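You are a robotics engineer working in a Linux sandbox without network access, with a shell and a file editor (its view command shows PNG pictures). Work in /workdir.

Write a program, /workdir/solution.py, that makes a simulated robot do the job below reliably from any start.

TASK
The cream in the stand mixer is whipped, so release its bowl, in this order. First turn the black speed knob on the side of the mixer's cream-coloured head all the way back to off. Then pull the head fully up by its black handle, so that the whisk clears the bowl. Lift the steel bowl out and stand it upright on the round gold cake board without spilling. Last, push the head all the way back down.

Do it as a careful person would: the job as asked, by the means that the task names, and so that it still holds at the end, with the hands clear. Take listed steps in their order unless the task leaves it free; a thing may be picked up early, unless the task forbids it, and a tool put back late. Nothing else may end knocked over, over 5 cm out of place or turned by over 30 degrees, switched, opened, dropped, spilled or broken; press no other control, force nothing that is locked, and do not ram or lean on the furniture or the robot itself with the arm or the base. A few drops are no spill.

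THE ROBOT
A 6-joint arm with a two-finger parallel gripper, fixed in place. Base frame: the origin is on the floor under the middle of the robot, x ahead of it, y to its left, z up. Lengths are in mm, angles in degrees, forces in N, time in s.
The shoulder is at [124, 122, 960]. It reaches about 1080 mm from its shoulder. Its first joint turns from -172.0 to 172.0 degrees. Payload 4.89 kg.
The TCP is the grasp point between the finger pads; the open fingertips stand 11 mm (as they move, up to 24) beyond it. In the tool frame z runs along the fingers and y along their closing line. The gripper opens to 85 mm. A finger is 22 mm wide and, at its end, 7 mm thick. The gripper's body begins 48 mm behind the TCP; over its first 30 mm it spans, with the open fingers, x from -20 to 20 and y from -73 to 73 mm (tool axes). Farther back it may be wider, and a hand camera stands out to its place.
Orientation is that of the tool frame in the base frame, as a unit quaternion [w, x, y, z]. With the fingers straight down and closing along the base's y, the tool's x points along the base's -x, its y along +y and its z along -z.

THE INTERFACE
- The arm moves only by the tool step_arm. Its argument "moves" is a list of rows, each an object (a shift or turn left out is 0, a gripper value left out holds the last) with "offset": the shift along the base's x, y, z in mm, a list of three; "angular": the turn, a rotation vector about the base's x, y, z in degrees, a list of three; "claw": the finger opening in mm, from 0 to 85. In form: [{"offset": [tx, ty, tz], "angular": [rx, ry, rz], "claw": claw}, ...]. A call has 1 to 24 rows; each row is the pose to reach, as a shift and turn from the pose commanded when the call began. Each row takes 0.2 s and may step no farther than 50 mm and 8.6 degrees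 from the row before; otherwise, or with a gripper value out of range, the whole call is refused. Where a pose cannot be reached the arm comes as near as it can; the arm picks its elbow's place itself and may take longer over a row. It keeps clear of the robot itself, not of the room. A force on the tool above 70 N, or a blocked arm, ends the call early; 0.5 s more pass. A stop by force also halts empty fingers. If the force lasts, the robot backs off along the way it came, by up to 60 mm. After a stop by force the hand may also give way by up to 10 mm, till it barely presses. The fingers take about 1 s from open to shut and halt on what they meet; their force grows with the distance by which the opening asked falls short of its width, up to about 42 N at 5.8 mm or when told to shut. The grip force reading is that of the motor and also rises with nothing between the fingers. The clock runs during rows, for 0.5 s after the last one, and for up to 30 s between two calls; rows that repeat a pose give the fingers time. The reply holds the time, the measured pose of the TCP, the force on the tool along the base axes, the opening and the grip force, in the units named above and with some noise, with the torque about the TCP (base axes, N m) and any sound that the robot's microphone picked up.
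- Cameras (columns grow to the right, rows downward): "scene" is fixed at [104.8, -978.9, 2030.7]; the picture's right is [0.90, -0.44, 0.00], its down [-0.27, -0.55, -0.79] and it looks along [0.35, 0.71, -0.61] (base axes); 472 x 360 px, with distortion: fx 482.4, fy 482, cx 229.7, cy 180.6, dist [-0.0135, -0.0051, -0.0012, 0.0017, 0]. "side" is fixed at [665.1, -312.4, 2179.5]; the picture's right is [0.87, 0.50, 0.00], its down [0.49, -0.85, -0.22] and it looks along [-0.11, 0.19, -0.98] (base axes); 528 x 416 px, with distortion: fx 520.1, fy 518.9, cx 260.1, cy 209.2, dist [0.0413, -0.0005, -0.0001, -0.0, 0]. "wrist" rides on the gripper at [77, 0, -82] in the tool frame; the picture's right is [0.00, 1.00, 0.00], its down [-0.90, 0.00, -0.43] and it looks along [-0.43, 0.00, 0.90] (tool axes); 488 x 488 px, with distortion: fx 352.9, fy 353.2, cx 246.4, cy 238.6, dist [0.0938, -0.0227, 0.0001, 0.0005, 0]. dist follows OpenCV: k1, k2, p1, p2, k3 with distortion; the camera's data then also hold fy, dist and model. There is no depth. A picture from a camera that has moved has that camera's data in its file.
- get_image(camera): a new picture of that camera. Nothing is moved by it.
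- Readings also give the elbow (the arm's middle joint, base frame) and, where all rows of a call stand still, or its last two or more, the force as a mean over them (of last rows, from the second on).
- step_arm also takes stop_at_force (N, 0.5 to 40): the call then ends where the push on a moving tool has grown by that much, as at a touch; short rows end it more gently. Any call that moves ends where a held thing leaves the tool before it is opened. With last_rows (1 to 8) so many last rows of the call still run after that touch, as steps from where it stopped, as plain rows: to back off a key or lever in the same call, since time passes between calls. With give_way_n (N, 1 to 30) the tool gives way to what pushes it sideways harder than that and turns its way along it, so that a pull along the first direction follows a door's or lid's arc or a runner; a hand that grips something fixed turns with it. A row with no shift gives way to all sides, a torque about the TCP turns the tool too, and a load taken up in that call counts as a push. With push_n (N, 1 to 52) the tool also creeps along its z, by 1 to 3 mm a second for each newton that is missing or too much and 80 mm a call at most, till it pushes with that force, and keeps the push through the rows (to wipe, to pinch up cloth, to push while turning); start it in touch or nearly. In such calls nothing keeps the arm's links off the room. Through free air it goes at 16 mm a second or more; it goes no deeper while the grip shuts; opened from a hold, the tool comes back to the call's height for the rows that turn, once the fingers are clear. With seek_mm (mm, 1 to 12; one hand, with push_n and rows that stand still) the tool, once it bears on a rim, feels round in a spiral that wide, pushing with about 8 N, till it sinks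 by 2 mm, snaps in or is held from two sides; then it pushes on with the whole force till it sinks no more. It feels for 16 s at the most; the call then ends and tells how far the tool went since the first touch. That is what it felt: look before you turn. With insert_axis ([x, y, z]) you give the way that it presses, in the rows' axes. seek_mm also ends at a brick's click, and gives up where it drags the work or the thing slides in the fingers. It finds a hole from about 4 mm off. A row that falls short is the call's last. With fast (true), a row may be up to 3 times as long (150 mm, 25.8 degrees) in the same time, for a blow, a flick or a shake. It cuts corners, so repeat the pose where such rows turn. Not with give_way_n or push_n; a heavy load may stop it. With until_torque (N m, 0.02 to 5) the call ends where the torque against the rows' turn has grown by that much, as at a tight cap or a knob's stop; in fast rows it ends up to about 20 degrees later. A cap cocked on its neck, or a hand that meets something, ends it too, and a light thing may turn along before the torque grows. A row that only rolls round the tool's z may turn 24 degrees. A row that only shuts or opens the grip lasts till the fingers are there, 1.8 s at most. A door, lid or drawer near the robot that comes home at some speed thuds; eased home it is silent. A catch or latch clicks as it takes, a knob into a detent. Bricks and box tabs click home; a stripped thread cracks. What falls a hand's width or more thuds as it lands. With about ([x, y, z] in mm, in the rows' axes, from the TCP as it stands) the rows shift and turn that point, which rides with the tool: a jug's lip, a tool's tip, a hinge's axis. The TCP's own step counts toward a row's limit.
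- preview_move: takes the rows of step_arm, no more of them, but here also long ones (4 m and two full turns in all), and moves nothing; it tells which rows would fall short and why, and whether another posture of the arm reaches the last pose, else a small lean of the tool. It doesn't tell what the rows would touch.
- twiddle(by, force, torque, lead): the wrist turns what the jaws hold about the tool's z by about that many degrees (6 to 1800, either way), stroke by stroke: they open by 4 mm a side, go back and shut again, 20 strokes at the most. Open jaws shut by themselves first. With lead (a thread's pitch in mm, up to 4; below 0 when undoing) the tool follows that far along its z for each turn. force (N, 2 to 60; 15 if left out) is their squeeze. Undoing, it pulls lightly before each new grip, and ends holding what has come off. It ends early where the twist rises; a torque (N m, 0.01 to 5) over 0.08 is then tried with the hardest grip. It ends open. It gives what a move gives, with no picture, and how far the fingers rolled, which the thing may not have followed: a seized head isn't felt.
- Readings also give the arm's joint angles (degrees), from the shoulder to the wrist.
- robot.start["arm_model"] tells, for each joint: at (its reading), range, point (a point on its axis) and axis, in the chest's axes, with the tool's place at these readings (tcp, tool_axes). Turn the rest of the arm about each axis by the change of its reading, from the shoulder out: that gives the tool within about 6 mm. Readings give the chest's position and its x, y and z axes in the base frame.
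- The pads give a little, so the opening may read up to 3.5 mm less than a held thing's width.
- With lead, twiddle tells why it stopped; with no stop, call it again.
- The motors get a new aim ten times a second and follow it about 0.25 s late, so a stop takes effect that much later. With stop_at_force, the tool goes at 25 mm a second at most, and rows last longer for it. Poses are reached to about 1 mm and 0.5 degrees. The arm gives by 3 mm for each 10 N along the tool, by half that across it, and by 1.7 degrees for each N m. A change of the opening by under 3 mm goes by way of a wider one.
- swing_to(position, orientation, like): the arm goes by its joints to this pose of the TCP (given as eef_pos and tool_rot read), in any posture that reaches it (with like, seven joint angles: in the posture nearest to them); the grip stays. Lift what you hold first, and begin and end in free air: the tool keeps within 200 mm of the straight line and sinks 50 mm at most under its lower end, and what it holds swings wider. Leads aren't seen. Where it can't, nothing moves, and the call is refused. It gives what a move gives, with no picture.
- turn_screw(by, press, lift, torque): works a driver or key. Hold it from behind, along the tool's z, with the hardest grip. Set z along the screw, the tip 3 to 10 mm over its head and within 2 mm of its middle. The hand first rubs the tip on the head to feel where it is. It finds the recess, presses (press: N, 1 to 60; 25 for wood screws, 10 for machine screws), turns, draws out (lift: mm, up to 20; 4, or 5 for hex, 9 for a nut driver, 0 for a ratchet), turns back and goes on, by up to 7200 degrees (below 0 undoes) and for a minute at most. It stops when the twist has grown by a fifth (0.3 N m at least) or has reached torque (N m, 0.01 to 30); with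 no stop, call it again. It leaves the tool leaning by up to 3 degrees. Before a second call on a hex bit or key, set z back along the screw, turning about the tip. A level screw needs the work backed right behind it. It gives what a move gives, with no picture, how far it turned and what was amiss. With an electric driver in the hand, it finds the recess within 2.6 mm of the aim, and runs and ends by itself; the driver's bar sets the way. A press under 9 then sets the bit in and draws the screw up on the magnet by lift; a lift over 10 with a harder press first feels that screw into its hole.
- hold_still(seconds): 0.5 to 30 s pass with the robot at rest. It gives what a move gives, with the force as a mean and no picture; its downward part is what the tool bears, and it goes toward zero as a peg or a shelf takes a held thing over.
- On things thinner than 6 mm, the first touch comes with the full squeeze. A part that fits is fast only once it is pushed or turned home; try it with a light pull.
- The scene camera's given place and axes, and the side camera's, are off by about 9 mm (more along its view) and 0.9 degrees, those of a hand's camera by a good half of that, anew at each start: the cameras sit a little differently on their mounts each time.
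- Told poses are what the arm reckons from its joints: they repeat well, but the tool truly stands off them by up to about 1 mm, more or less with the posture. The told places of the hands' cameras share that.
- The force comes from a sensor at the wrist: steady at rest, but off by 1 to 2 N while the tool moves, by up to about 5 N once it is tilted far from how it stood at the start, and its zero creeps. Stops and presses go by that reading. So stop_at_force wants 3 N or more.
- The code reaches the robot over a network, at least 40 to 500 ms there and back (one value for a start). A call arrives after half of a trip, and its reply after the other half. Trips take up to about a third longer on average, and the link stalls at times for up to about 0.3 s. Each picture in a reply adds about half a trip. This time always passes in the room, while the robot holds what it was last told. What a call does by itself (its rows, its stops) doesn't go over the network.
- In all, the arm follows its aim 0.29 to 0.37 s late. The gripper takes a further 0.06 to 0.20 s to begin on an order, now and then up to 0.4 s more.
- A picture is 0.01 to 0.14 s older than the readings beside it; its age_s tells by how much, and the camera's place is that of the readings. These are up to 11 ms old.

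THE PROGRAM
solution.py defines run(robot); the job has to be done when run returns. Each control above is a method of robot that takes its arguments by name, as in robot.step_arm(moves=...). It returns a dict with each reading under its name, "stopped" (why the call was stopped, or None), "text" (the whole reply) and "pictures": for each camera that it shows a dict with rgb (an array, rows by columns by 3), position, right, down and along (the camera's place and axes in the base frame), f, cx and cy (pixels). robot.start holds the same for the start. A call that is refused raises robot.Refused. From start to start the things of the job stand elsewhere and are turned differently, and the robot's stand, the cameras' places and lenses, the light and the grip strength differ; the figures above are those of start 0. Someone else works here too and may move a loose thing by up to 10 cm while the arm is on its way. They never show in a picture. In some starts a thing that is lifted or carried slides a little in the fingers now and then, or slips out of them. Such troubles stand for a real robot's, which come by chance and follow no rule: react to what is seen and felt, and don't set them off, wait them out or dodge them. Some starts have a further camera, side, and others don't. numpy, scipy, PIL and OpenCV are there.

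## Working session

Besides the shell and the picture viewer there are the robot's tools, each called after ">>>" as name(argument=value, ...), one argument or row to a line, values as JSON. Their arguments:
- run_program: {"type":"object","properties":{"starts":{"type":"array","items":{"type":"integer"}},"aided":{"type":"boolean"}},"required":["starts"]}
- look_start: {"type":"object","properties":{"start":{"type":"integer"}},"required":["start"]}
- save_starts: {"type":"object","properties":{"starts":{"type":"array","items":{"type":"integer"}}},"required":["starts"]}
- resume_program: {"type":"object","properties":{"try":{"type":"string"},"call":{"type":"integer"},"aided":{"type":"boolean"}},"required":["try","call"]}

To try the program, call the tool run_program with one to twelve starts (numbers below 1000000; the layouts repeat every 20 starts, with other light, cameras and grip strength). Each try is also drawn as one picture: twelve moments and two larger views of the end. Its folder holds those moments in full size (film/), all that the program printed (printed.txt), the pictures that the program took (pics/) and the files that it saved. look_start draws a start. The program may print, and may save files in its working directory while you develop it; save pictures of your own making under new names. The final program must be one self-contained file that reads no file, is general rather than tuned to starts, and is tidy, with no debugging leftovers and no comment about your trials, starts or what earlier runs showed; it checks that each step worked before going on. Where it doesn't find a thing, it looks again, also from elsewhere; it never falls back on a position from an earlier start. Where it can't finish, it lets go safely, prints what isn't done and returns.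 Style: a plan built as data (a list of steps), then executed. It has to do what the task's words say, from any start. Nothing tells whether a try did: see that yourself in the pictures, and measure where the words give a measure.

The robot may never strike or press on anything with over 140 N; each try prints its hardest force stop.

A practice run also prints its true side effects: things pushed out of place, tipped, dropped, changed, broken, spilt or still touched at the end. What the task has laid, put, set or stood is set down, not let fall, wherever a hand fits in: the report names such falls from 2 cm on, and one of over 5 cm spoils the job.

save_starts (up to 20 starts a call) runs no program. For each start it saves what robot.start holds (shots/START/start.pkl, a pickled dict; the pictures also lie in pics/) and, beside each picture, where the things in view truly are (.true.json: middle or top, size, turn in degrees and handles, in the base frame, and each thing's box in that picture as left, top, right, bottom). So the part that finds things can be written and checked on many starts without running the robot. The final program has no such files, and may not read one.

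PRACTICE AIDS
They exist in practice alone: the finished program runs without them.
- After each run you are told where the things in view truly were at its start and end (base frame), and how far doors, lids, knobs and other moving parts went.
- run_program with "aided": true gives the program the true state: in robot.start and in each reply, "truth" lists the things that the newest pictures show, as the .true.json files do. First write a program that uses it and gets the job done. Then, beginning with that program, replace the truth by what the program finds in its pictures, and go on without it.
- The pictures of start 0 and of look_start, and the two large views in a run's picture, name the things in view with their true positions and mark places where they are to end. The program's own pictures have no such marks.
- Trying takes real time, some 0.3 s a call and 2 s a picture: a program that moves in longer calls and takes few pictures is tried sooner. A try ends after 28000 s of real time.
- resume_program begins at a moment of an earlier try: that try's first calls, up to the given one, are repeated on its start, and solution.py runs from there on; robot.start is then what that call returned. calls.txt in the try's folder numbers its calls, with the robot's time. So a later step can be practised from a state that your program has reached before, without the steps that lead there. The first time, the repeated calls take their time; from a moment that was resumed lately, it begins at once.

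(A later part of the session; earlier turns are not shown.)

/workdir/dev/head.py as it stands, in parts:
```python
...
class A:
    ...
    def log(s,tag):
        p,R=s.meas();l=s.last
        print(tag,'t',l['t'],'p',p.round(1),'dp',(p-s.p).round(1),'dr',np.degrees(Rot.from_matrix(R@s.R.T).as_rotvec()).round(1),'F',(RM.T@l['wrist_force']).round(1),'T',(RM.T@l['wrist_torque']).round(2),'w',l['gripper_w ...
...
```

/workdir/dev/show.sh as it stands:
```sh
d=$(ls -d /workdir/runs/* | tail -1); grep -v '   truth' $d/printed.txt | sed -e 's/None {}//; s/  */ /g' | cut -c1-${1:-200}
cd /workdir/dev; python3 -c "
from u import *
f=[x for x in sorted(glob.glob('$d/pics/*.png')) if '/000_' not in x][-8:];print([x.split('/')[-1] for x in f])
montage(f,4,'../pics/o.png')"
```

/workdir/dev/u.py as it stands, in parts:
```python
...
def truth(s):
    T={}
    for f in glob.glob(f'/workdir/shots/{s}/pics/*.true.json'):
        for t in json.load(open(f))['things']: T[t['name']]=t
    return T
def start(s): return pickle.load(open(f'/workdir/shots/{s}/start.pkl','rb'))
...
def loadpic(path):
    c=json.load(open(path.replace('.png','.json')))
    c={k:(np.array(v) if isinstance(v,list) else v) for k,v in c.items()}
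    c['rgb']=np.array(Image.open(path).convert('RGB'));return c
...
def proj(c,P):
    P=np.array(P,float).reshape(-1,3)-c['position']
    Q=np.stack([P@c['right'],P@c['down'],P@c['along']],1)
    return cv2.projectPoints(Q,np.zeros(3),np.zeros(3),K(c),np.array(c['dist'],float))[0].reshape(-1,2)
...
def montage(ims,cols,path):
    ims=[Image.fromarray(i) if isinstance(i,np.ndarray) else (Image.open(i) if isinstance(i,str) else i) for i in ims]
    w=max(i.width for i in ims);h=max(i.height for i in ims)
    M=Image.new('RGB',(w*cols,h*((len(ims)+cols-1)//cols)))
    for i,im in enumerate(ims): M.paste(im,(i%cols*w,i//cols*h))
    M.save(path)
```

>>> resume_program(
  try="004_start10",
  call=77,
  aided=true,
)

```text
start 10: the program ran to its end; ended at 129 s after 18 calls; force stops 0; side effects: none; picture: runs/005_start10/film.png
truly, at the start (base frame, mm): stand mixer speed dial middle [594.0, -372.0, 1198.0], turned to 40.0 degrees (shut 0.0, open 120.0); stand mixer head middle [593.0, -268.0, 1196.0], turned to -0.0 degrees (shut 0.0, open 50.0); mixer bowl middle [523.0, -224.0, 1026.0], turned -135.0 degrees; cake board middle [672.0, 18.0, 911.0], turned 47.0 degrees
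truly, at the end (base frame, mm): stand mixer speed dial middle [637.0, -415.0, 1216.0], turned to 0.0 degrees (shut 0.0, open 120.0); stand mixer head middle [654.0, -328.0, 1272.0], turned to 49.9 degrees (shut 0.0, open 50.0); mixer bowl middle [664.0, 5.0, 988.0], turned -116.0 degrees; cake board middle [672.0, 18.0, 911.0], turned 47.0 degrees; stand mixer beater middle [533.0, -208.0, 1234.0], turned to 7316.0 degrees (shut 0.0, open 180.0); stand mixer middle [586.0, -260.0, 1022.0], turned -135.0 degrees
truly, parts that move: stand mixer speed dial turns from 0 (shut) to 120 (open) degrees: 40 at the start, 0 to 40 on the way, 0 at the end; stand mixer head turns from 0 (shut) to 50 (open) degrees: -0 at the start, -0 to 50 on the way, 49.9 at the end; stand mixer beater turns from 0 (shut) to 180 (open) degrees: 7316 at the start, 7316 to 7316 on the way, 7316 at the end; top prep counter drawer slides from 0 (shut) to 475 (open) mm: 0 at the start, 0 to 0 on the way, 0 at the end
 24.7 q [-14.  -8.   0. 108. 119.  97.  19.] None {}
       [('bowl', ([300.0, -48.0, 1051.0], 3, -136.0))]
 t 110.2 p [ 318.6 -340.9 1115.8] dp [-0.2 -0.2 -0.2] dr [-0.1 -0.2 -0. ] F [-0.4 -0.1 -8.2] T [-0.7  -0.37  0.06] w 3.6 25.0 q [ -0.  10.   0.  90. 119.  95.  14.] None {}
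       [('bowl', ([267.0, -242.0, 1050.0], 3, -116.0)), ('bowl', ([285.0, -620.0, 944.0], 0, 135.0))]
 t 112.6 p [ 319.  -340.2 1071.2] dp [0.2 0.5 0.2] dr [-0.1 -0.2 -0. ] F [ 0.4 -0.2 -7.9] T [-0.62 -0.37  0.02] w 3.6 24.5 q [ -0.  12.   0.  95. 126.  95.  14.] None {}
       [('bowl', ([268.0, -241.0, 1005.0], 3, -116.0)), ('bowl', ([285.0, -620.0, 944.0], 0, 135.0))]
 t 117.2 p [ 318.3 -340.7 1051.9] dp [-0.4  0.  10.9] dr [ 0.6  0.1 -0. ] F [ 0.4  0.4 -7.1] T [-0.57 -0.25  0.06] w 3.6 24.3 q [  0.  13.   0.  96. 128.  96.  14.] stopped in row 17: the force on the tool changed by as much as was asked; the commanded pose now lies on the row's line, as far along as the tool got {}
      >> ["stopped in row 17: the force on the tool changed by as much as was asked; the commanded pose now lies on the row's line, as far along as the tool got"]
       [('bowl', ([267.0, -241.0, 988.0], 2, -116.0)), ('bowl', ([285.0, -620.0, 944.0], 0, 135.0))]
grip t 119.4 p [ 318.4 -340.5 1052. ] dp [0.1 0.2 0.1] dr [-0.4  0.1 -0.1] F [ 0.9 -0.1  0. ] T [ 0.01  0.14 -0.01] w 34.8 0.0 q [ -0.  12.   0.  97. 129.  95.  14.] None {}
      >> ['mean force: [-0.63, 0.53, -1.47]']
       [('bowl', ([267.0, -243.0, 988.0], 0, -116.0)), ('bowl', ([285.0, -620.0, 944.0], 0, 135.0))]
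 t 120.8 p [ 339.9 -328.6 1117.6] dp [ 0.7  0.8 -0.2] dr [-0.4  0.1 -0.1] F [ 0.5 -0.4 -0.2] T [0.09 0.09 0.  ] w 34.8 0.1 q [  0.   7.   0.  93. 120.  96.  15.] None {}
       [('bowl', ([267.0, -243.0, 988.0], 0, -116.0)), ('bowl', ([285.0, -620.0, 944.0], 0, 135.0))]
 t 123.3 p [ 361.2 -259.4 1250.5] dp [0.5 0.1 0.3] dr [-0.6  0.5 -0.1] F [-0.4  0.5 -0.6] T [-0.06 -0.02  0.01] w 84.9 0.0 q [-5.  8.  0. 67. 76. 91. 40.] None {}
       [('bowl', ([267.0, -243.0, 988.0], 0, -116.0))]
 t 125.9 p [ 326.9  -76.2 1142.2] dp [0.5 0.7 0.1] dr [-0.6  0.1  0.1] F [ 0.1 -0.4  1.1] T [-0.   -0.06  0.01] w 84.9 0.0 q [-13.  -6.   0.  99.  94. 115.  29.] None {}
       [('bowl', ([267.0, -243.0, 988.0], 0, -116.0))]
 t 128.2 p [ 345.8   15.8 1109.3] dp [ 0.3 -0.   0.6] dr [-0.3  0.3  0.3] F [ 0.9 -1.2  0.5] T [ 0.16  0.05 -0.03] w 84.9 0.1 q [-42. -33.   0. 128. 121.  86.   5.] None {}
       [('bowl', ([267.0, -243.0, 988.0], 0, -116.0))]
```

```bash
cd /workdir; bash dev/show.sh 220 | grep -v "bowl'"; tail -3 runs/004_start10/calls.txt
```

```text
 t 103.1 p [ 221.7 -93.6 1116.1] dp [0.1 0.5 0.1] dr [ 0.1 -0. 0.1] F [ 0.5 -0.8 -8.6] T [-0.68 -0.03 -0.01] w 3.6 24.8 q [-27. -4. 0. 105. 121. 93. 7.] 
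 t 106.0 p [ 314.3 -159. 1116.3] dp [-0.3 0. 0.3] dr [ 0.2 -0. 0.2] F [ 0.6 -0.1 -8.7] T [-0.79 -0.03 0.03] w 3.6 24.7 q [-14. -8. 0. 108. 119. 97. 19.] 
 t 110.2 p [ 318.6 -340.9 1115.8] dp [-0.2 -0.2 -0.2] dr [-0.1 -0.2 -0. ] F [-0.4 -0.1 -8.2] T [-0.7 -0.37 0.06] w 3.6 25.0 q [ -0. 10. 0. 90. 119. 95. 14.] 
 t 112.6 p [ 319. -340.2 1071.2] dp [0.2 0.5 0.2] dr [-0.1 -0.2 -0. ] F [ 0.4 -0.2 -7.9] T [-0.62 -0.37 0.02] w 3.6 24.5 q [ -0. 12. 0. 95. 126. 95. 14.] 
 t 117.2 p [ 318.3 -340.7 1051.9] dp [-0.4 0. 10.9] dr [ 0.6 0.1 -0. ] F [ 0.4 0.4 -7.1] T [-0.57 -0.25 0.06] w 3.6 24.3 q [ 0. 13. 0. 96. 128. 96. 14.] stopped in row 17: the force on the tool changed by as much as was 
 >> ["stopped in row 17: the force on the tool changed by as much as was asked; the commanded pose now lies on the row's line, as far along as the tool got"]
grip t 119.4 p [ 318.4 -340.5 1052. ] dp [0.1 0.2 0.1] dr [-0.4 0.1 -0.1] F [ 0.9 -0.1 0. ] T [ 0.01 0.14 -0.01] w 34.8 0.0 q [ -0. 12. 0. 97. 129. 95. 14.] 
 >> ['mean force: [-0.63, 0.53, -1.47]']
 t 120.8 p [ 339.9 -328.6 1117.6] dp [ 0.7 0.8 -0.2] dr [-0.4 0.1 -0.1] F [ 0.5 -0.4 -0.2] T [0.09 0.09 0. ] w 34.8 0.1 q [ 0. 7. 0. 93. 120. 96. 15.] 
 t 123.3 p [ 361.2 -259.4 1250.5] dp [0.5 0.1 0.3] dr [-0.6 0.5 -0.1] F [-0.4 0.5 -0.6] T [-0.06 -0.02 0.01] w 84.9 0.0 q [-5. 8. 0. 67. 76. 91. 40.] 
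 t 125.9 p [ 326.9 -76.2 1142.2] dp [0.5 0.7 0.1] dr [-0.6 0.1 0.1] F [ 0.1 -0.4 1.1] T [-0. -0.06 0.01] w 84.9 0.0 q [-13. -6. 0. 99. 94. 115. 29.] 
 t 128.2 p [ 345.8 15.8 1109.3] dp [ 0.3 -0. 0.6] dr [-0.3 0.3 0.3] F [ 0.9 -1.2 0.5] T [ 0.16 0.05 -0.03] w 84.9 0.1 q [-42. -33. 0. 128. 121. 86. 5.] 
['100_wrist.png', '103_wrist.png', '105_wrist.png', '108_wrist.png', '111_wrist.png', '113_wrist.png', '116_wrist.png', '118_wrist.png']
75 98.5 s get_image
76 98.9 s get_image
77 101.9 s hold_still
```

View /workdir/pics/o.png

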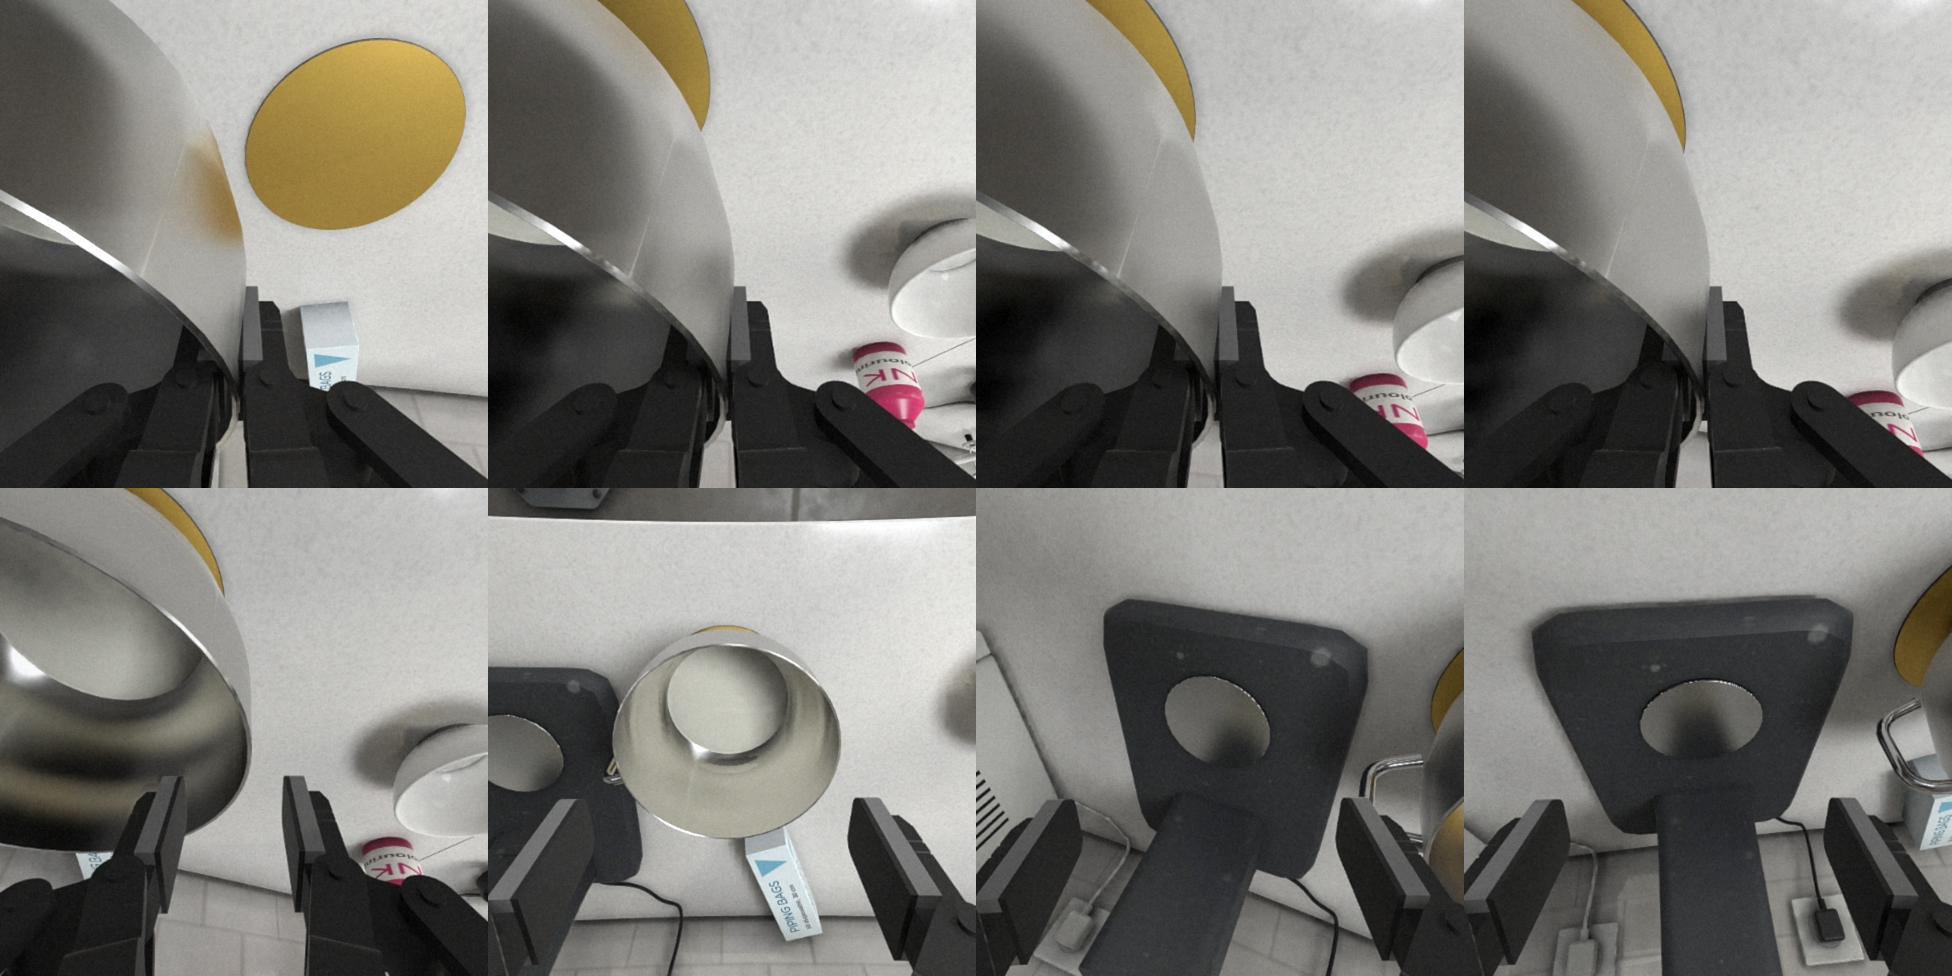

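```bash
cd /workdir; cat > dev/src.py <<'E'
"""Release the bowl of a stand mixer: knob off, head up, bowl onto the cake board, head down.

Poses are 4 x 4 matrices; lengths are in mm and angles in degrees. The mixer frame has its
origin on the worktop under the head's hinge, x toward the nose, y toward the knob, z up.
"""
from collections import namedtuple

import cv2
import numpy as np
from scipy.optimize import least_squares
from scipy.spatial.transform import Rotation

X, Y, Z = np.eye(3)

# The things, in the mixer frame.
WORKTOP_HEIGHT = 910.0  # a kitchen's usual height; the true one is measured with the mixer
VENT_CENTRE = np.array([42.0, 0.0, 349.0])
VENT_SLOTS, SLOT_PITCH, SLOT_WIDTH, SLOT_LENGTH = 6, 14.0, 7.0, 79.0
KNOB_ROOT = np.array([50.0, 62.0, 288.0])
KNOB_RADIUS, KNOB_BODY, KNOB_HEIGHT, KNOB_BAR = 16.0, 14.0, 24.5, 8.0
HINGE = np.array([0.0, 0.0, 232.0])
HANDLE_FROM_HINGE = np.array([300.0, 0.0, 56.0])
HEAD_DOWN, HEAD_UP = 0.0, 50.0
SEAT = np.array([205.0, 0.0, 40.0])
PLINTH_FRONT, PLINTH_SIDE = 310.0, 127.0
BOWL_HEIGHT, RIM_RADIUS = 150.0, 96.0
BOARD_RADIUS, BOARD_TOP = 85.0, 3.0

# The hand.
FINGERTIP_CORNER = np.array([11.0, 0.0, 23.5])
HAND_CAMERA, HAND_CAMERA_PITCH = np.array([77.0, 0.0, -82.0]), 25.5
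WRIST_BEHIND_TCP, EASY_REACH = 242.0, 850.0
MAX_ROWS = 24


class Trouble(Exception):
    """A step did not go as meant."""


# ---------------------------------------------------------------- geometry

def shift(offset):
    pose = np.eye(4)
    pose[:3, 3] = offset
    return pose


def turn(rotation_vector):
    pose = np.eye(4)
    pose[:3, :3] = Rotation.from_rotvec(rotation_vector, degrees=True).as_matrix()
    return pose


def facing(z_axis, x_hint):
    """The orientation with this z axis whose x axis is nearest to the hint."""
    z = np.asarray(z_axis, float) / np.linalg.norm(z_axis)
    y = np.cross(z, x_hint)
    y /= np.linalg.norm(y)
    pose = np.eye(4)
    pose[:3, :3] = np.column_stack([np.cross(y, z), y, z])
    return pose


def place(pose, points):
    return np.asarray(points, float) @ pose[:3, :3].T + pose[:3, 3]


def difference(start, goal):
    """The shift and the rotation vector that lead from one pose to another."""
    rotation = Rotation.from_matrix(goal[:3, :3] @ start[:3, :3].T)
    return goal[:3, 3] - start[:3, 3], rotation.as_rotvec(degrees=True)


def line(start, goal, step, step_angle):
    """Evenly spaced poses from after the start up to the goal."""
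    offset, rotation = difference(start, goal)
    count = int(max(np.linalg.norm(offset) / step, np.linalg.norm(rotation) / step_angle)) + 1
    origin = start[:3, 3]
    return [shift(origin + offset * part) @ turn(rotation * part) @ shift(-origin) @ start
            for part in np.linspace(0, 1, count + 1)[1:]]


def sweep(start, goal, step):
    """Evenly spaced values from after the start up to the goal."""
    return np.linspace(start, goal, int(abs(goal - start) / step) + 2)[1:]


def heading(angle):
    return np.array([np.cos(np.radians(angle)), np.sin(np.radians(angle)), 0.0])


def at_height(point, height):
    return np.array([point[0], point[1], height])


def apart(a, b):
    return np.hypot(a[0] - b[0], a[1] - b[1])


# ---------------------------------------------------------------- tool poses, in the mixer frame

def viewpoint(eye, target, camera_side=X):
    """The pose that puts the hand camera at the eye, looking at the target."""
    camera = shift(eye) @ facing(np.subtract(target, eye), camera_side)
    return camera @ turn(HAND_CAMERA_PITCH * Y) @ shift(-HAND_CAMERA)


def knob_pose(twist, clear=0.0):
    """Fingers slanting down onto the knob, turned about its axis toward off by the twist."""
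    slant = turn(42 * X) @ facing(-Y, Z)
    return (shift(KNOB_ROOT + (3.5 + clear) * Y) @ turn(twist * Y) @ slant
            @ shift(-FINGERTIP_CORNER))


def head_frame(angle):
    """The frame at the middle of the head's handle, with the head raised by the angle."""
    return shift(HINGE) @ turn(-angle * Y) @ shift(HANDLE_FROM_HINGE)


def handle_pose(angle, clear=0.0):
    """Fingers above and below the handle's bar, which may roll a little between them."""
    return (head_frame(angle) @ turn((angle / 2 - 20) * Y) @ facing(-X, -Y)
            @ shift(-(9 + clear) * Z))


def rim_pose(foot, bearing, clear=0.0):
    """Fingers astride the rim at this bearing from the bowl's axis, leaning along the rim."""
    return (shift(foot) @ turn((bearing + 90) * Z) @ shift([0, -RIM_RADIUS, BOWL_HEIGHT - 14])
            @ turn(20 * Y) @ facing(-Z, X) @ shift(-clear * Z))


HOME = shift([400, -20, 480]) @ facing([-0.45, 0, -1], X)
VENT_VIEWS = [viewpoint([200, 100, 520], VENT_CENTRE, [0.3, 1, 0]),
              viewpoint([290, 0, 525], VENT_CENTRE + 60 * X),
              viewpoint([175, -40, 535], VENT_CENTRE, -Y)]
ABOVE_KNOB = shift([130, 140, 420]) @ facing([-0.35, -0.45, -0.8], -Y)
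BEFORE_NOSE = shift([380, 30, 420]) @ facing([-1, 0, -0.9], -Y)


# ---------------------------------------------------------------- seeing

class View:
    """A picture, with its camera placed in a chosen frame."""

    def __init__(self, picture, frame=np.eye(4), mount_error=np.zeros(6)):
        camera = shift(picture["position"])
        camera[:3, :3] = Rotation.from_matrix(
            np.column_stack([picture["right"], picture["down"], picture["along"]])).as_matrix()
        camera = camera @ shift(mount_error[:3]) @ turn(mount_error[3:])
        self.picture = picture
        self.to_camera = np.linalg.inv(camera) @ frame
        self.eye = np.linalg.inv(self.to_camera)[:3, 3]

    def project(self, points):
        """Pixels of the points; NaN for those far outside the lens's field."""
        lens = self.picture
        k1, k2, p1, p2, k3 = lens.get("dist", np.zeros(5))
        local = place(self.to_camera, points)
        depth = np.where(local[..., 2] > 1, local[..., 2], np.nan)
        u, v = local[..., 0] / depth, local[..., 1] / depth
        r2 = u * u + v * v
        gain = np.where(r2 < 1.5, 1 + r2 * (k1 + r2 * (k2 + r2 * k3)), np.nan)
        u, v = (u * gain + 2 * p1 * u * v + p2 * (r2 + 2 * u * u),
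                v * gain + 2 * p2 * u * v + p1 * (r2 + 2 * v * v))
        return np.stack([lens["cx"] + lens["f"] * u,
                         lens["cy"] + lens.get("fy", lens["f"]) * v], axis=-1)

    def sample(self, points):
        """Colours at a grid of points; NaN where the picture doesn't show them."""
        pixels = np.nan_to_num(self.project(points), nan=-10).astype(np.float32)
        return cv2.remap(np.float32(self.picture["rgb"]), pixels, None, cv2.INTER_LINEAR,
                         borderValue=(np.nan,) * 3)


def plane_grid(pose, half_size, spacing):
    """A square grid of points in the pose's xy plane; columns run along its x."""
    ticks = spacing * np.arange(-round(half_size / spacing), round(half_size / spacing) + 1)
    columns, rows = np.meshgrid(ticks, ticks)
    return place(pose, np.stack([columns, rows, np.zeros_like(rows)], axis=-1))


def blur(image, sigma):
    return cv2.GaussianBlur(np.float32(image), (0, 0), sigma)


def brightness(colours):
    return np.log(colours.mean(axis=-1) + 10)


def yellowness(colours):
    red, green, blue = np.moveaxis(colours, -1, 0)
    return (np.minimum(red, green) - blue) / (np.maximum(red, green) + 20)


def local_contrast(grey, sigma):
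    """The picture's detail, freed of slow changes in light and of glare."""
    seen = np.isfinite(grey)
    filled = np.where(seen, grey, 0)
    detail = np.where(seen, filled - blur(filled, sigma) / (blur(seen, sigma) + 1e-3), 0)
    return np.float32(detail / np.sqrt(blur(detail ** 2, sigma) + 6.0 ** 2))


def best_match(image, pattern):
    """The best correlation of the pattern, and how far (px) it lies from the image's middle."""
    scores = cv2.matchTemplate(np.float32(image), np.float32(pattern), cv2.TM_CCOEFF_NORMED)
    _, score, _, corner = cv2.minMaxLoc(scores)
    return score, np.array(corner) - (np.array(scores.shape[::-1]) - 1) / 2


def vent_pattern(spacing):
    """The vent slots on the head's top, as local_contrast shows them."""
    x, y, _ = np.moveaxis(plane_grid(np.eye(4), 80, spacing), -1, 0)
    centres = SLOT_PITCH * (np.arange(VENT_SLOTS) - (VENT_SLOTS - 1) / 2)
    across = SLOT_WIDTH / 2 - np.abs(x[..., None] - centres).min(axis=-1)
    inside = np.minimum(across, SLOT_LENGTH / 2 - np.abs(y))
    grey = 200 - 150 * np.clip(inside / spacing + 0.5, 0, 1)
    margin = round(33 / spacing)
    return local_contrast(blur(grey, 1), 8 / spacing)[margin:-margin, margin:-margin]


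def spot_vents(view, guess, half_size, turns, spacing):
    """Search a level plane round the guessed pose of the vents; gives a score and their pose."""
    pattern, found = vent_pattern(spacing), []
    for angle in turns:
        plane = guess @ turn(angle * Z)
        grey = view.sample(plane_grid(plane, half_size, spacing)).mean(axis=-1)
        score, offset = best_match(local_contrast(grey, 8 / spacing), pattern)
        found.append((score, plane @ shift([*(offset * spacing), 0])))
    return max(found, key=lambda entry: entry[0])


VENT_MARKS = np.array([[x, y, 0.0] for x in (-35, 35) for y in (-35, 35)])


def vent_pixels(view, vents, spacing=0.5):
    """Where VENT_MARKS lie in the picture, to a fraction of a pixel; None if not seen well."""
    pattern = vent_pattern(spacing)
    image = local_contrast(view.sample(plane_grid(vents, 70, spacing)).mean(axis=-1), 8 / spacing)
    pattern_middle, image_middle = (len(pattern) - 1) / 2, (len(image) - 1) / 2
    warp = np.eye(3, dtype=np.float32)
    warp[:2, 2] = image_middle - pattern_middle
    try:
        score, warp = cv2.findTransformECC(
            pattern, image, warp, cv2.MOTION_HOMOGRAPHY,
            (cv2.TERM_CRITERIA_COUNT | cv2.TERM_CRITERIA_EPS, 60, 1e-5), None, 5)
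    except cv2.error:
        return None
    if score < 0.85:
        return None
    marks = cv2.perspectiveTransform(VENT_MARKS[None, :, :2] / spacing + pattern_middle, warp)[0]
    marks = np.column_stack([(marks - image_middle) * spacing, np.zeros(len(marks))])
    return view.project(place(vents, marks))


def fit_mixer(sightings, guess):
    """The mixer frame and the hand camera's mount error that best explain the vent sightings."""
    def frame(values):
        return guess @ shift(values[:3]) @ turn(values[3] * Z)

    def misfit(values):
        errors = [View(picture, frame(values), values[4:]).project(VENT_CENTRE + VENT_MARKS) - pixels
                  for picture, pixels in sightings]
        return np.concatenate([np.ravel(errors) / 0.3, values[4:7] / 4, values[7:] / 0.5])

    fit = least_squares(misfit, np.zeros(10))
    return frame(fit.x), fit.x[4:], 0.3 * np.sqrt(np.mean(fit.fun ** 2))


def knob_angle(view, spacing=0.5):
    """How far the knob is turned from off, by the outline of its bar; None if not seen."""
    face = shift(KNOB_ROOT + KNOB_HEIGHT * Y) @ facing(Y, X)
    grey = view.sample(plane_grid(face, 28, spacing)).mean(axis=-1)
    if not np.isfinite(grey).all():
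        return None
    dark, light = np.percentile(grey, [15, 70])
    image = np.clip(blur(grey, 1), dark, light)
    eye, half = place(np.linalg.inv(face), view.eye), round(23 / spacing)

    def paint(canvas, points, shade):
        flat = eye[:2] + (points[:, :2] - eye[:2]) * eye[2] / (eye[2] - points[:, 2:])
        hull = cv2.convexHull(np.int32(np.round((flat / spacing + half) * 16)))
        cv2.fillConvexPoly(canvas, hull, shade, cv2.LINE_AA, 4)

    def box(xs, ys, zs):
        return np.array([[x, y, z] for x in xs for y in ys for z in zs], float)

    body = np.array([at_height(KNOB_RADIUS * heading(angle), z) for angle in range(0, 360, 10)
                     for z in (-KNOB_HEIGHT, KNOB_BODY - KNOB_HEIGHT)])
    bar = box([-KNOB_BAR / 2, KNOB_BAR / 2], [-KNOB_RADIUS, KNOB_RADIUS], [KNOB_BODY - KNOB_HEIGHT, 0])
    pointer = box([-1, 1], [-14, -6], [0.5])
    scores = {}
    for angle in range(-15, 136):
        canvas = np.full((2 * half + 1,) * 2, 255, np.uint8)
        paint(canvas, body, 0)
        paint(canvas, place(turn(-angle * Z), bar), 0)
        paint(canvas, place(turn(-angle * Z), pointer), 255)
        scores[angle] = best_match(image, blur(canvas, 1))[0]
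    angle = max(scores, key=scores.get)
    return angle if scores[angle] > 0.7 else None


def head_angle(view):
    """How far the head is raised, by its black handle against the nose; None if not seen."""
    angles = np.arange(HEAD_DOWN - 3, HEAD_UP + 3, 0.1)
    stripes = np.array([[0, y, z] for z in (-9, -3.5, 0, 3.5, 9) for y in range(-24, 25, 4)])
    shades = brightness(view.sample(np.array([place(head_frame(a), stripes) for a in angles])))
    shades = shades.reshape(len(angles), 5, -1)
    contrast = np.minimum(shades[:, 0], shades[:, 4]) - shades[:, 1:4].mean(axis=1)
    contrast = np.nan_to_num(contrast).mean(axis=1)
    best = contrast.argmax()
    if contrast[best] < 0.4:
        return None
    peak = (contrast > 0.7 * contrast[best]) & (np.abs(angles - angles[best]) < 2)
    return angles[peak].mean()


Circle = namedtuple("Circle", "score centre")


def find_circle(views, guess, half_size, radius, filled, spacing=1.5):
    """The best level circle near the guess; its score is the share of it that shows an edge.

    A filled circle is a yellow disc; any other is an edge in brightness, of either sign.
    """
    x, y, _ = np.moveaxis(plane_grid(np.eye(4), radius + 6, spacing), -1, 0)
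    ring = np.exp(-0.5 * ((np.hypot(x, y) - radius) / 1.5) ** 2)
    inward, symmetry = np.arctan2(-y, -x), 1 if filled else 2
    grid = plane_grid(shift(guess), half_size + radius + 6, spacing)
    scores = 0
    for view in views:
        image = blur((yellowness if filled else brightness)(view.sample(grid)), 0.8)
        down, right = np.nan_to_num(np.gradient(image, spacing))
        slope = np.hypot(right, down)
        edge = slope ** 2 / (slope ** 2 + 0.015 ** 2)
        for wave in (np.cos, np.sin):
            scores = scores + cv2.matchTemplate(
                np.float32(edge * wave(symmetry * np.arctan2(down, right))),
                np.float32(ring * wave(symmetry * inward) / ring.sum()), cv2.TM_CCORR)
    _, score, _, corner = cv2.minMaxLoc(scores / len(views))
    offset = (np.array(corner) - (len(scores) - 1) / 2) * spacing
    return Circle(score, guess + np.append(offset, 0))


def find_board(views, guess, half_size):
    return find_circle(views, at_height(guess, BOARD_TOP), half_size, BOARD_RADIUS, filled=True)


def find_bowl(views, guess, half_size):
    """The middle of the bowl's foot, found by its rim, on the mixer or on the worktop."""
    rims = [find_circle(views, at_height(guess, floor + BOWL_HEIGHT), half_size, RIM_RADIUS,
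                        filled=False) for floor in (SEAT[2], BOARD_TOP, 0.0)]
    rim = max(rims, key=lambda circle: circle.score)
    return Circle(rim.score, rim.centre - BOWL_HEIGHT * Z)
E
cat > dev/t1.py <<'E'
import time,sys
import u
from src import *
def Mf(O):
    M=np.eye(4);M[:3,:3]=u.RM;M[:3,3]=O+[0,0,910];return M
for s in range(20):
    st=u.start(s);M=Mf(u.origin(s));out=[];t=time.time()
    for cam,p in st['pictures'].items():
        sc,v=spot_vents(View(p),shift([650,0,1259]),700,range(0,180,6),2.5)
        d=np.linalg.inv(M)@v
        b=find_board([View(p,M)],np.array([280,-330,0.]),300)
        e=b.centre-place(np.linalg.inv(M),u.truth(s)['cake board']['centre'])
        out.append('%s %.2f (%d %d %d) b %.2f (%d %d)'%(cam,sc,d[0,3]-42,d[1,3],(np.degrees(np.arctan2(d[1,0],d[0,0]))+90)%180-90,b.score,e[0],e[1]))
    print(s,' | '.join(out),'%.1fs'%(time.time()-t))
M=Mf(np.array([681,-356,0.]));e=np.load('e002.npy')
C=[u.loadpic(x) for x in sorted(u.glob.glob('../runs/002_start10/pics/*wrist.png'))[1:]]
S=[]
for c in C[:5]:
    sc,v=spot_vents(View(c),M@shift(VENT_CENTRE+[15,-20,0]),120,range(-9,10,3),1.5);px=vent_pixels(View(c),v);S.append((c,px));print(sc,px is None)
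for sub in (S,S[1:3]+S[4:],S[:1]+S[2:3]+S[4:]):
    F,err,r=fit_mixer(sub,M@shift([10,10,0]));print(np.round(difference(M,F),2).tolist(),err.round(2),r)
print([knob_angle(View(c,M,e)) for c in C[4:8]],[head_angle(View(c,M,e)) for c in C])
R=lambda r,n:View(u.loadpic(f'../runs/{r}_start10/pics/{n}_wrist.png'),M,e)
print([knob_angle(R('003',n)) for n in ('005','026','029')],[head_angle(R('003',n)) for n in ('035','037','061','065')])
for n in ('073','075'): print(find_bowl([R('004',n)],SEAT,200))
for n in ('100','103','105','108','111','113','116','118'): print(n,find_bowl([R('005',n)],SEAT-150*Y,200),find_board([R('005',n)],SEAT-250*Y,200))
E
cd dev; python3 t1.py 2>&1 | sed 's/  */ /g'
```

```text
0 scene 0.81 (3 20 -3) b 0.34 (12 13) | wrist 0.61 (-41 123 15) b 0.81 (-2 -6) | side 0.90 (-145 85 2) b 0.53 (9 4) 6.3s
1 scene 1.00 (-290 85 -3) b 0.29 (16 -9) | wrist 0.27 (768 -194 -69) b 0.65 (-13 -12) | side 1.00 (-158 409 -3) b 0.85 (3 -12) 6.1s
2 scene 0.86 (-3 0 2) b 0.79 (4 -1) | wrist 0.90 (167 29 2) b 0.76 (1 7) | side 0.90 (509 612 -57) b 0.29 (-22 4) 5.9s
3 scene 0.85 (0 -1 2) b 0.49 (3 0) | wrist 0.96 (19 219 -3) b 0.77 (6 11) | side 0.81 (5 0 -3) b 0.64 (7 2) 5.1s
4 scene 1.00 (-196 317 -21) b 0.39 (17 0) | wrist 0.85 (579 200 87) b 0.86 (4 -3) | side 1.00 (421 439 -81) b 0.89 (0 5) 6.2s
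5 scene 1.00 (781 264 63) b 0.64 (5 13) | wrist 1.00 (697 356 87) b 0.31 (-10 1) | side 1.00 (479 446 87) b 0.84 (-6 7) 7.1s
6 scene 0.99 (542 539 -75) b 0.46 (11 -1) | wrist 0.80 (2 -5 -3) b 0.81 (2 -4) | side 1.00 (-164 241 -3) b 0.85 (-9 13) 6.3s
7 scene 0.91 (-269 217 2) b 0.42 (-2 -30) | wrist 0.91 (19 314 -3) b 0.68 (1 10) | side 1.00 (-208 350 -27) b 0.79 (-1 -3) 6.7s
8 scene 1.00 (-338 393 -3) b 0.39 (-13 30) | wrist 0.64 (349 104 -33) b 0.84 (-7 -6) | side 1.00 (716 -24 45) b 0.85 (-12 18) 6.7s
9 scene 0.91 (255 566 -51) b 0.49 (5 -2) | wrist 0.25 (771 -167 -51) b 0.46 (11 13) | side 1.00 (823 370 81) b 0.80 (0 18) 6.2s
10 scene 1.00 (-297 426 -3) b 0.36 (13 -25) | wrist 0.25 (629 -138 2) b 0.61 (-5 4) | side 1.00 (-271 444 -9) b 0.90 (-5 -1) 7.5s
11 scene 0.96 (-202 310 -15) b 0.53 (-15 -5) | wrist 0.47 (19 166 9) b 0.82 (4 0) | side 0.96 (198 592 -45) b 0.85 (-7 -8) 6.7s
12 scene 0.91 (4 -9 2) b 0.77 (8 0) | wrist 1.00 (514 306 87) b 0.70 (-2 6) | side 1.00 (-173 528 -15) b 0.83 (-3 -5) 6.4s
13 scene 1.00 (701 291 87) b 0.37 (-13 0) | wrist 0.29 (775 -187 -75) b 0.77 (9 4) | side 0.96 (766 63 50) b 0.83 (0 6) 6.1s
14 scene 0.90 (-204 289 -9) b 0.76 (-22 -3) | wrist 0.23 (735 -168 -15) b 0.69 (1 0) | side 0.80 (7 2 -3) b 0.83 (6 2) 7.2s
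15 scene 0.77 (0 -1 2) b 0.29 (-3 0) | wrist 0.76 (-17 -4 2) b 0.36 (-12 -3) | side 0.79 (2 -3 2) b 0.85 (2 -1) 7.1s
16 scene 0.90 (-314 297 -3) b 0.64 (3 13) | wrist 0.60 (52 219 2) b 0.73 (-4 2) | side 1.00 (-98 406 -3) b 0.79 (9 10) 7.0s
17 scene 1.00 (-350 471 -3) b 0.40 (12 -1) | wrist 0.91 (-42 275 -3) b 0.76 (5 11) | side 0.90 (391 472 -69) b 0.49 (0 -3) 7.5s
18 scene 1.00 (105 423 -69) b 0.72 (14 -7) | wrist 0.68 (4 410 -3) b 0.56 (0 -4) | side 1.00 (538 484 87) b 0.85 (3 -8) 6.9s
19 scene 1.00 (676 456 -87) b 0.63 (-3 -2) | wrist 0.65 (212 284 2) b 0.80 (-6 -2) | side 1.00 (838 336 81) b 0.75 (-6 8) 6.9s
0.9356997609138489 False
0.9782321453094482 False
0.9043567776679993 False
0.9309079647064209 False
0.9517131447792053 False
[[0.41, 0.16, 0.07], [0.0, 0.0, 0.01]] [ 3.94 -1.37 0.5 -0.22 0.39 0.2 ] 0.16826111213313563
[[0.9, 0.19, -0.84], [0.0, 0.0, 0.17]] [ 3.26 -1.76 1.12 -0.23 0.5 0.06] 0.18373194633522857
[[1.39, 0.02, -2.06], [0.0, 0.0, 0.18]] [ 3.3 -1.78 2.19 -0.15 0.48 0.07] 0.17339845291626957
[None, 27, 44, 30] [np.float64(34.900000000000034), np.float64(41.280000000000044), None, np.float64(44.02500000000004), None, None, None, None, None, np.float64(-0.04999999999999738), np.float64(2.6645352591003757e-15), None]
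[None, None, None] [np.float64(0.1500000000000028), np.float64(0.2500000000000029), np.float64(50.15000000000004), np.float64(50.100000000000044)]
Circle(score=0.525371789932251, centre=array([211. , -4.5, 0. ]))
Circle(score=0.5662516355514526, centre=array([206.5, 1.5, 40. ]))
100 Circle(score=0.22350436449050903, centre=array([209.5, -46.5, 3. ])) Circle(score=0.8508510589599609, centre=array([ 269.5, -257.5, 3. ]))
103 Circle(score=0.17647291719913483, centre=array([ 182.5, -270. , 3. ])) Circle(score=0.1301685869693756, centre=array([ 268., -259., 3.]))
105 Circle(score=0.17295153439044952, centre=array([ 241. , -271.5, 3. ])) Circle(score=0.11332109570503235, centre=array([ 266.5, -260.5, 3. ]))
108 Circle(score=0.14606013894081116, centre=array([ 262. , -265.5, 0. ])) Circle(score=0.11344775557518005, centre=array([ 269.5, -259. , 3. ]))
111 Circle(score=0.3527942895889282, centre=array([ 275.5, -262.5, 3. ])) Circle(score=0.10618487000465393, centre=array([ 266.5, -262. , 3. ]))
113 Circle(score=0.6433940529823303, centre=array([ 272.5, -262.5, 3. ])) Circle(score=0.11236138641834259, centre=array([ 269.5, -257.5, 3. ]))
116 Circle(score=0.24841022491455078, centre=array([260.5, 1.5, 3. ])) Circle(score=0.10651052743196487, centre=array([ 271., -256., 3.]))
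118 Circle(score=0.24085308611392975, centre=array([137.5, 1.5, 3. ])) Circle(score=0.23498469591140747, centre=array([ 269.5, -257.5, 3. ]))
```

```bash
cd /workdir/dev; cat > t2.py <<'E'
import u
from src import *
M=np.eye(4);M[:3,:3]=u.RM;M[:3,3]=[681,-356,910];e=np.load('e002.npy')
C=[u.loadpic(x) for x in sorted(u.glob.glob('../runs/002_start10/pics/*wrist.png'))[1:]]
R=lambda r,n:View(u.loadpic(f'../runs/{r}_start10/pics/{n}_wrist.png'),M,e)
ims=[]
face = shift(KNOB_ROOT + KNOB_HEIGHT * Y) @ facing(Y, X)
for v in [View(C[5],M,e),View(C[6],M,e),View(C[7],M,e),R('003','005'),R('003','029')]:
    im=np.nan_to_num(v.sample(plane_grid(face,40,.25)));im=np.uint8(255*(im/255)**.6);cv2.circle(im,(160,160),2,(255,0,0));ims.append(im);print(place(np.linalg.inv(face),v.eye).round())
for v,z in ((R('004','073'),190),(R('004','073'),150),(R('004','075'),190),(R('005','113'),153),(R('005','111'),153)):
    c=find_circle([v],at_height(SEAT if z!=153 else [270,-260],z),30,RIM_RADIUS,False);print(c)
    im=np.uint8(np.nan_to_num(v.sample(plane_grid(shift(c.centre),160,1))))
    for a in range(0,360,10): cv2.circle(im,tuple(np.int32(160.5+96*heading(a)[:2])),1,(255,0,0))
    ims.append(im)
u.montage(ims,5,'../pics/o.png')
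E
python3 t2.py
```

```text
[ 151. -185.  169.]
[ 81. -95. 129.]
[ 210. -134.  129.]
[ -21. -117.   56.]
[ 70. -97.  56.]
Circle(score=0.4601951837539673, centre=array([202.,  -3., 190.]))
Circle(score=0.5253718495368958, centre=array([211. ,  -4.5, 150. ]))
Circle(score=0.5662516951560974, centre=array([206.5,   1.5, 190. ]))
Circle(score=0.6493085622787476, centre=array([ 273. , -261.5,  153. ]))
Circle(score=0.3562982678413391, centre=array([ 276., -263.,  153.]))
```

View /workdir/pics/o.png

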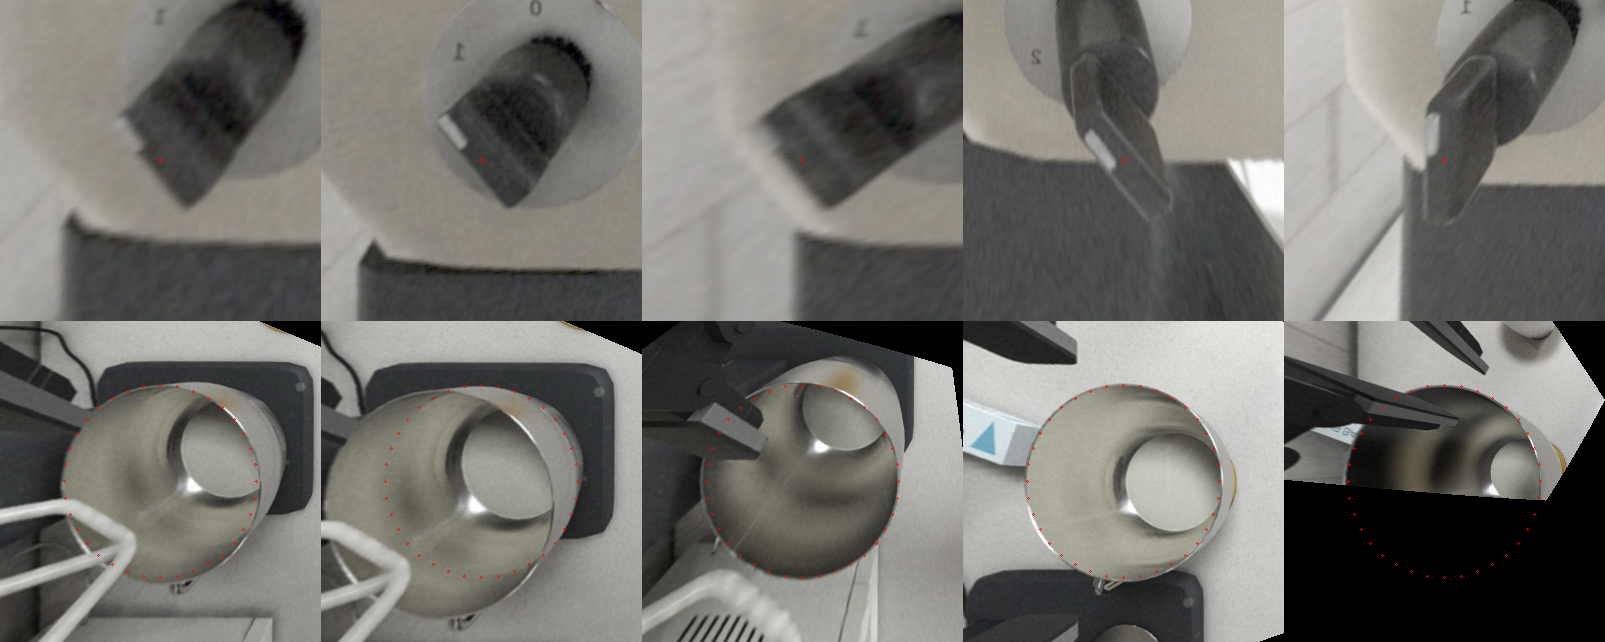

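```bash
cd /workdir/dev; cat > t3.py <<'E'
import u,src
from src import *
M=np.eye(4);M[:3,:3]=u.RM;M[:3,3]=[681,-356,910];e=np.load('e002.npy')
C=[u.loadpic(x) for x in sorted(u.glob.glob('../runs/002_start10/pics/*wrist.png'))[1:]]
R=lambda r,n:View(u.loadpic(f'../runs/{r}_start10/pics/{n}_wrist.png'),M,e)
V=[R('004','073'),R('004','075')]+[View(C[i],M,e) for i in (0,8,9,10,11)]
for z in (186,188,190,192,194):
    print(z,[round(find_circle(V,at_height(SEAT,z),9,r,False,1.0).score,2) for r in (94,95,96,97,98,99,100)],find_circle(V,at_height(SEAT,z),9,97,False,1.0).centre)
for z in (149,151,153,155,157):
    print(z,[round(find_circle([R('005','113')],at_height([272,-260],z),9,r,False,1.0).score,2) for r in (94,95,96,97,98,99,100)])
for L,T,H in ((16,8,24.5),(15,6,24.5),(14.5,6,24.5),(14.5,7,24.5)):
    pass
ims=[];old=src.best_match
def bm(i,p):
    r=old(i,p);ims.append((r[0],r[1],i,p));return r
src.best_match=bm
print(knob_angle(View(C[6],M,e)));print([round(x[0],2) for x in ims[::5]])
b=max(ims,key=lambda x:x[0]);print(b[1])
n=lambda i:cv2.resize(np.uint8(cv2.normalize(i,None,0,255,cv2.NORM_MINMAX)),None,fx=3,fy=3)
u.montage([n(b[2]),n(b[3]),n(ims[55][3])],3,'../pics/o.png')
E
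python3 t3.py
```

```text
186 [0.35, 0.36, 0.38, 0.4, 0.42, 0.43, 0.42] [203.   1. 186.]
188 [0.36, 0.38, 0.42, 0.46, 0.49, 0.49, 0.46] [204.   0. 188.]
190 [0.37, 0.4, 0.45, 0.51, 0.53, 0.52, 0.46] [205.   0. 190.]
192 [0.37, 0.4, 0.46, 0.52, 0.52, 0.49, 0.42] [206.  -1. 192.]
194 [0.36, 0.4, 0.44, 0.46, 0.45, 0.41, 0.34] [207.  -1. 194.]
149 [0.45, 0.47, 0.51, 0.58, 0.67, 0.73, 0.74]
151 [0.46, 0.5, 0.56, 0.65, 0.72, 0.74, 0.71]
153 [0.49, 0.54, 0.62, 0.7, 0.74, 0.72, 0.62]
155 [0.52, 0.6, 0.69, 0.74, 0.73, 0.65, 0.51]
157 [0.57, 0.66, 0.72, 0.73, 0.67, 0.55, 0.44]
44
[0.86, 0.88, 0.89, 0.9, 0.91, 0.92, 0.92, 0.93, 0.93, 0.93, 0.92, 0.94, 0.94, 0.94, 0.92, 0.91, 0.9, 0.89, 0.89, 0.88, 0.88, 0.87, 0.87, 0.87, 0.87, 0.87, 0.87, 0.87, 0.87, 0.87, 0.88]
[ 0. -1.]
```

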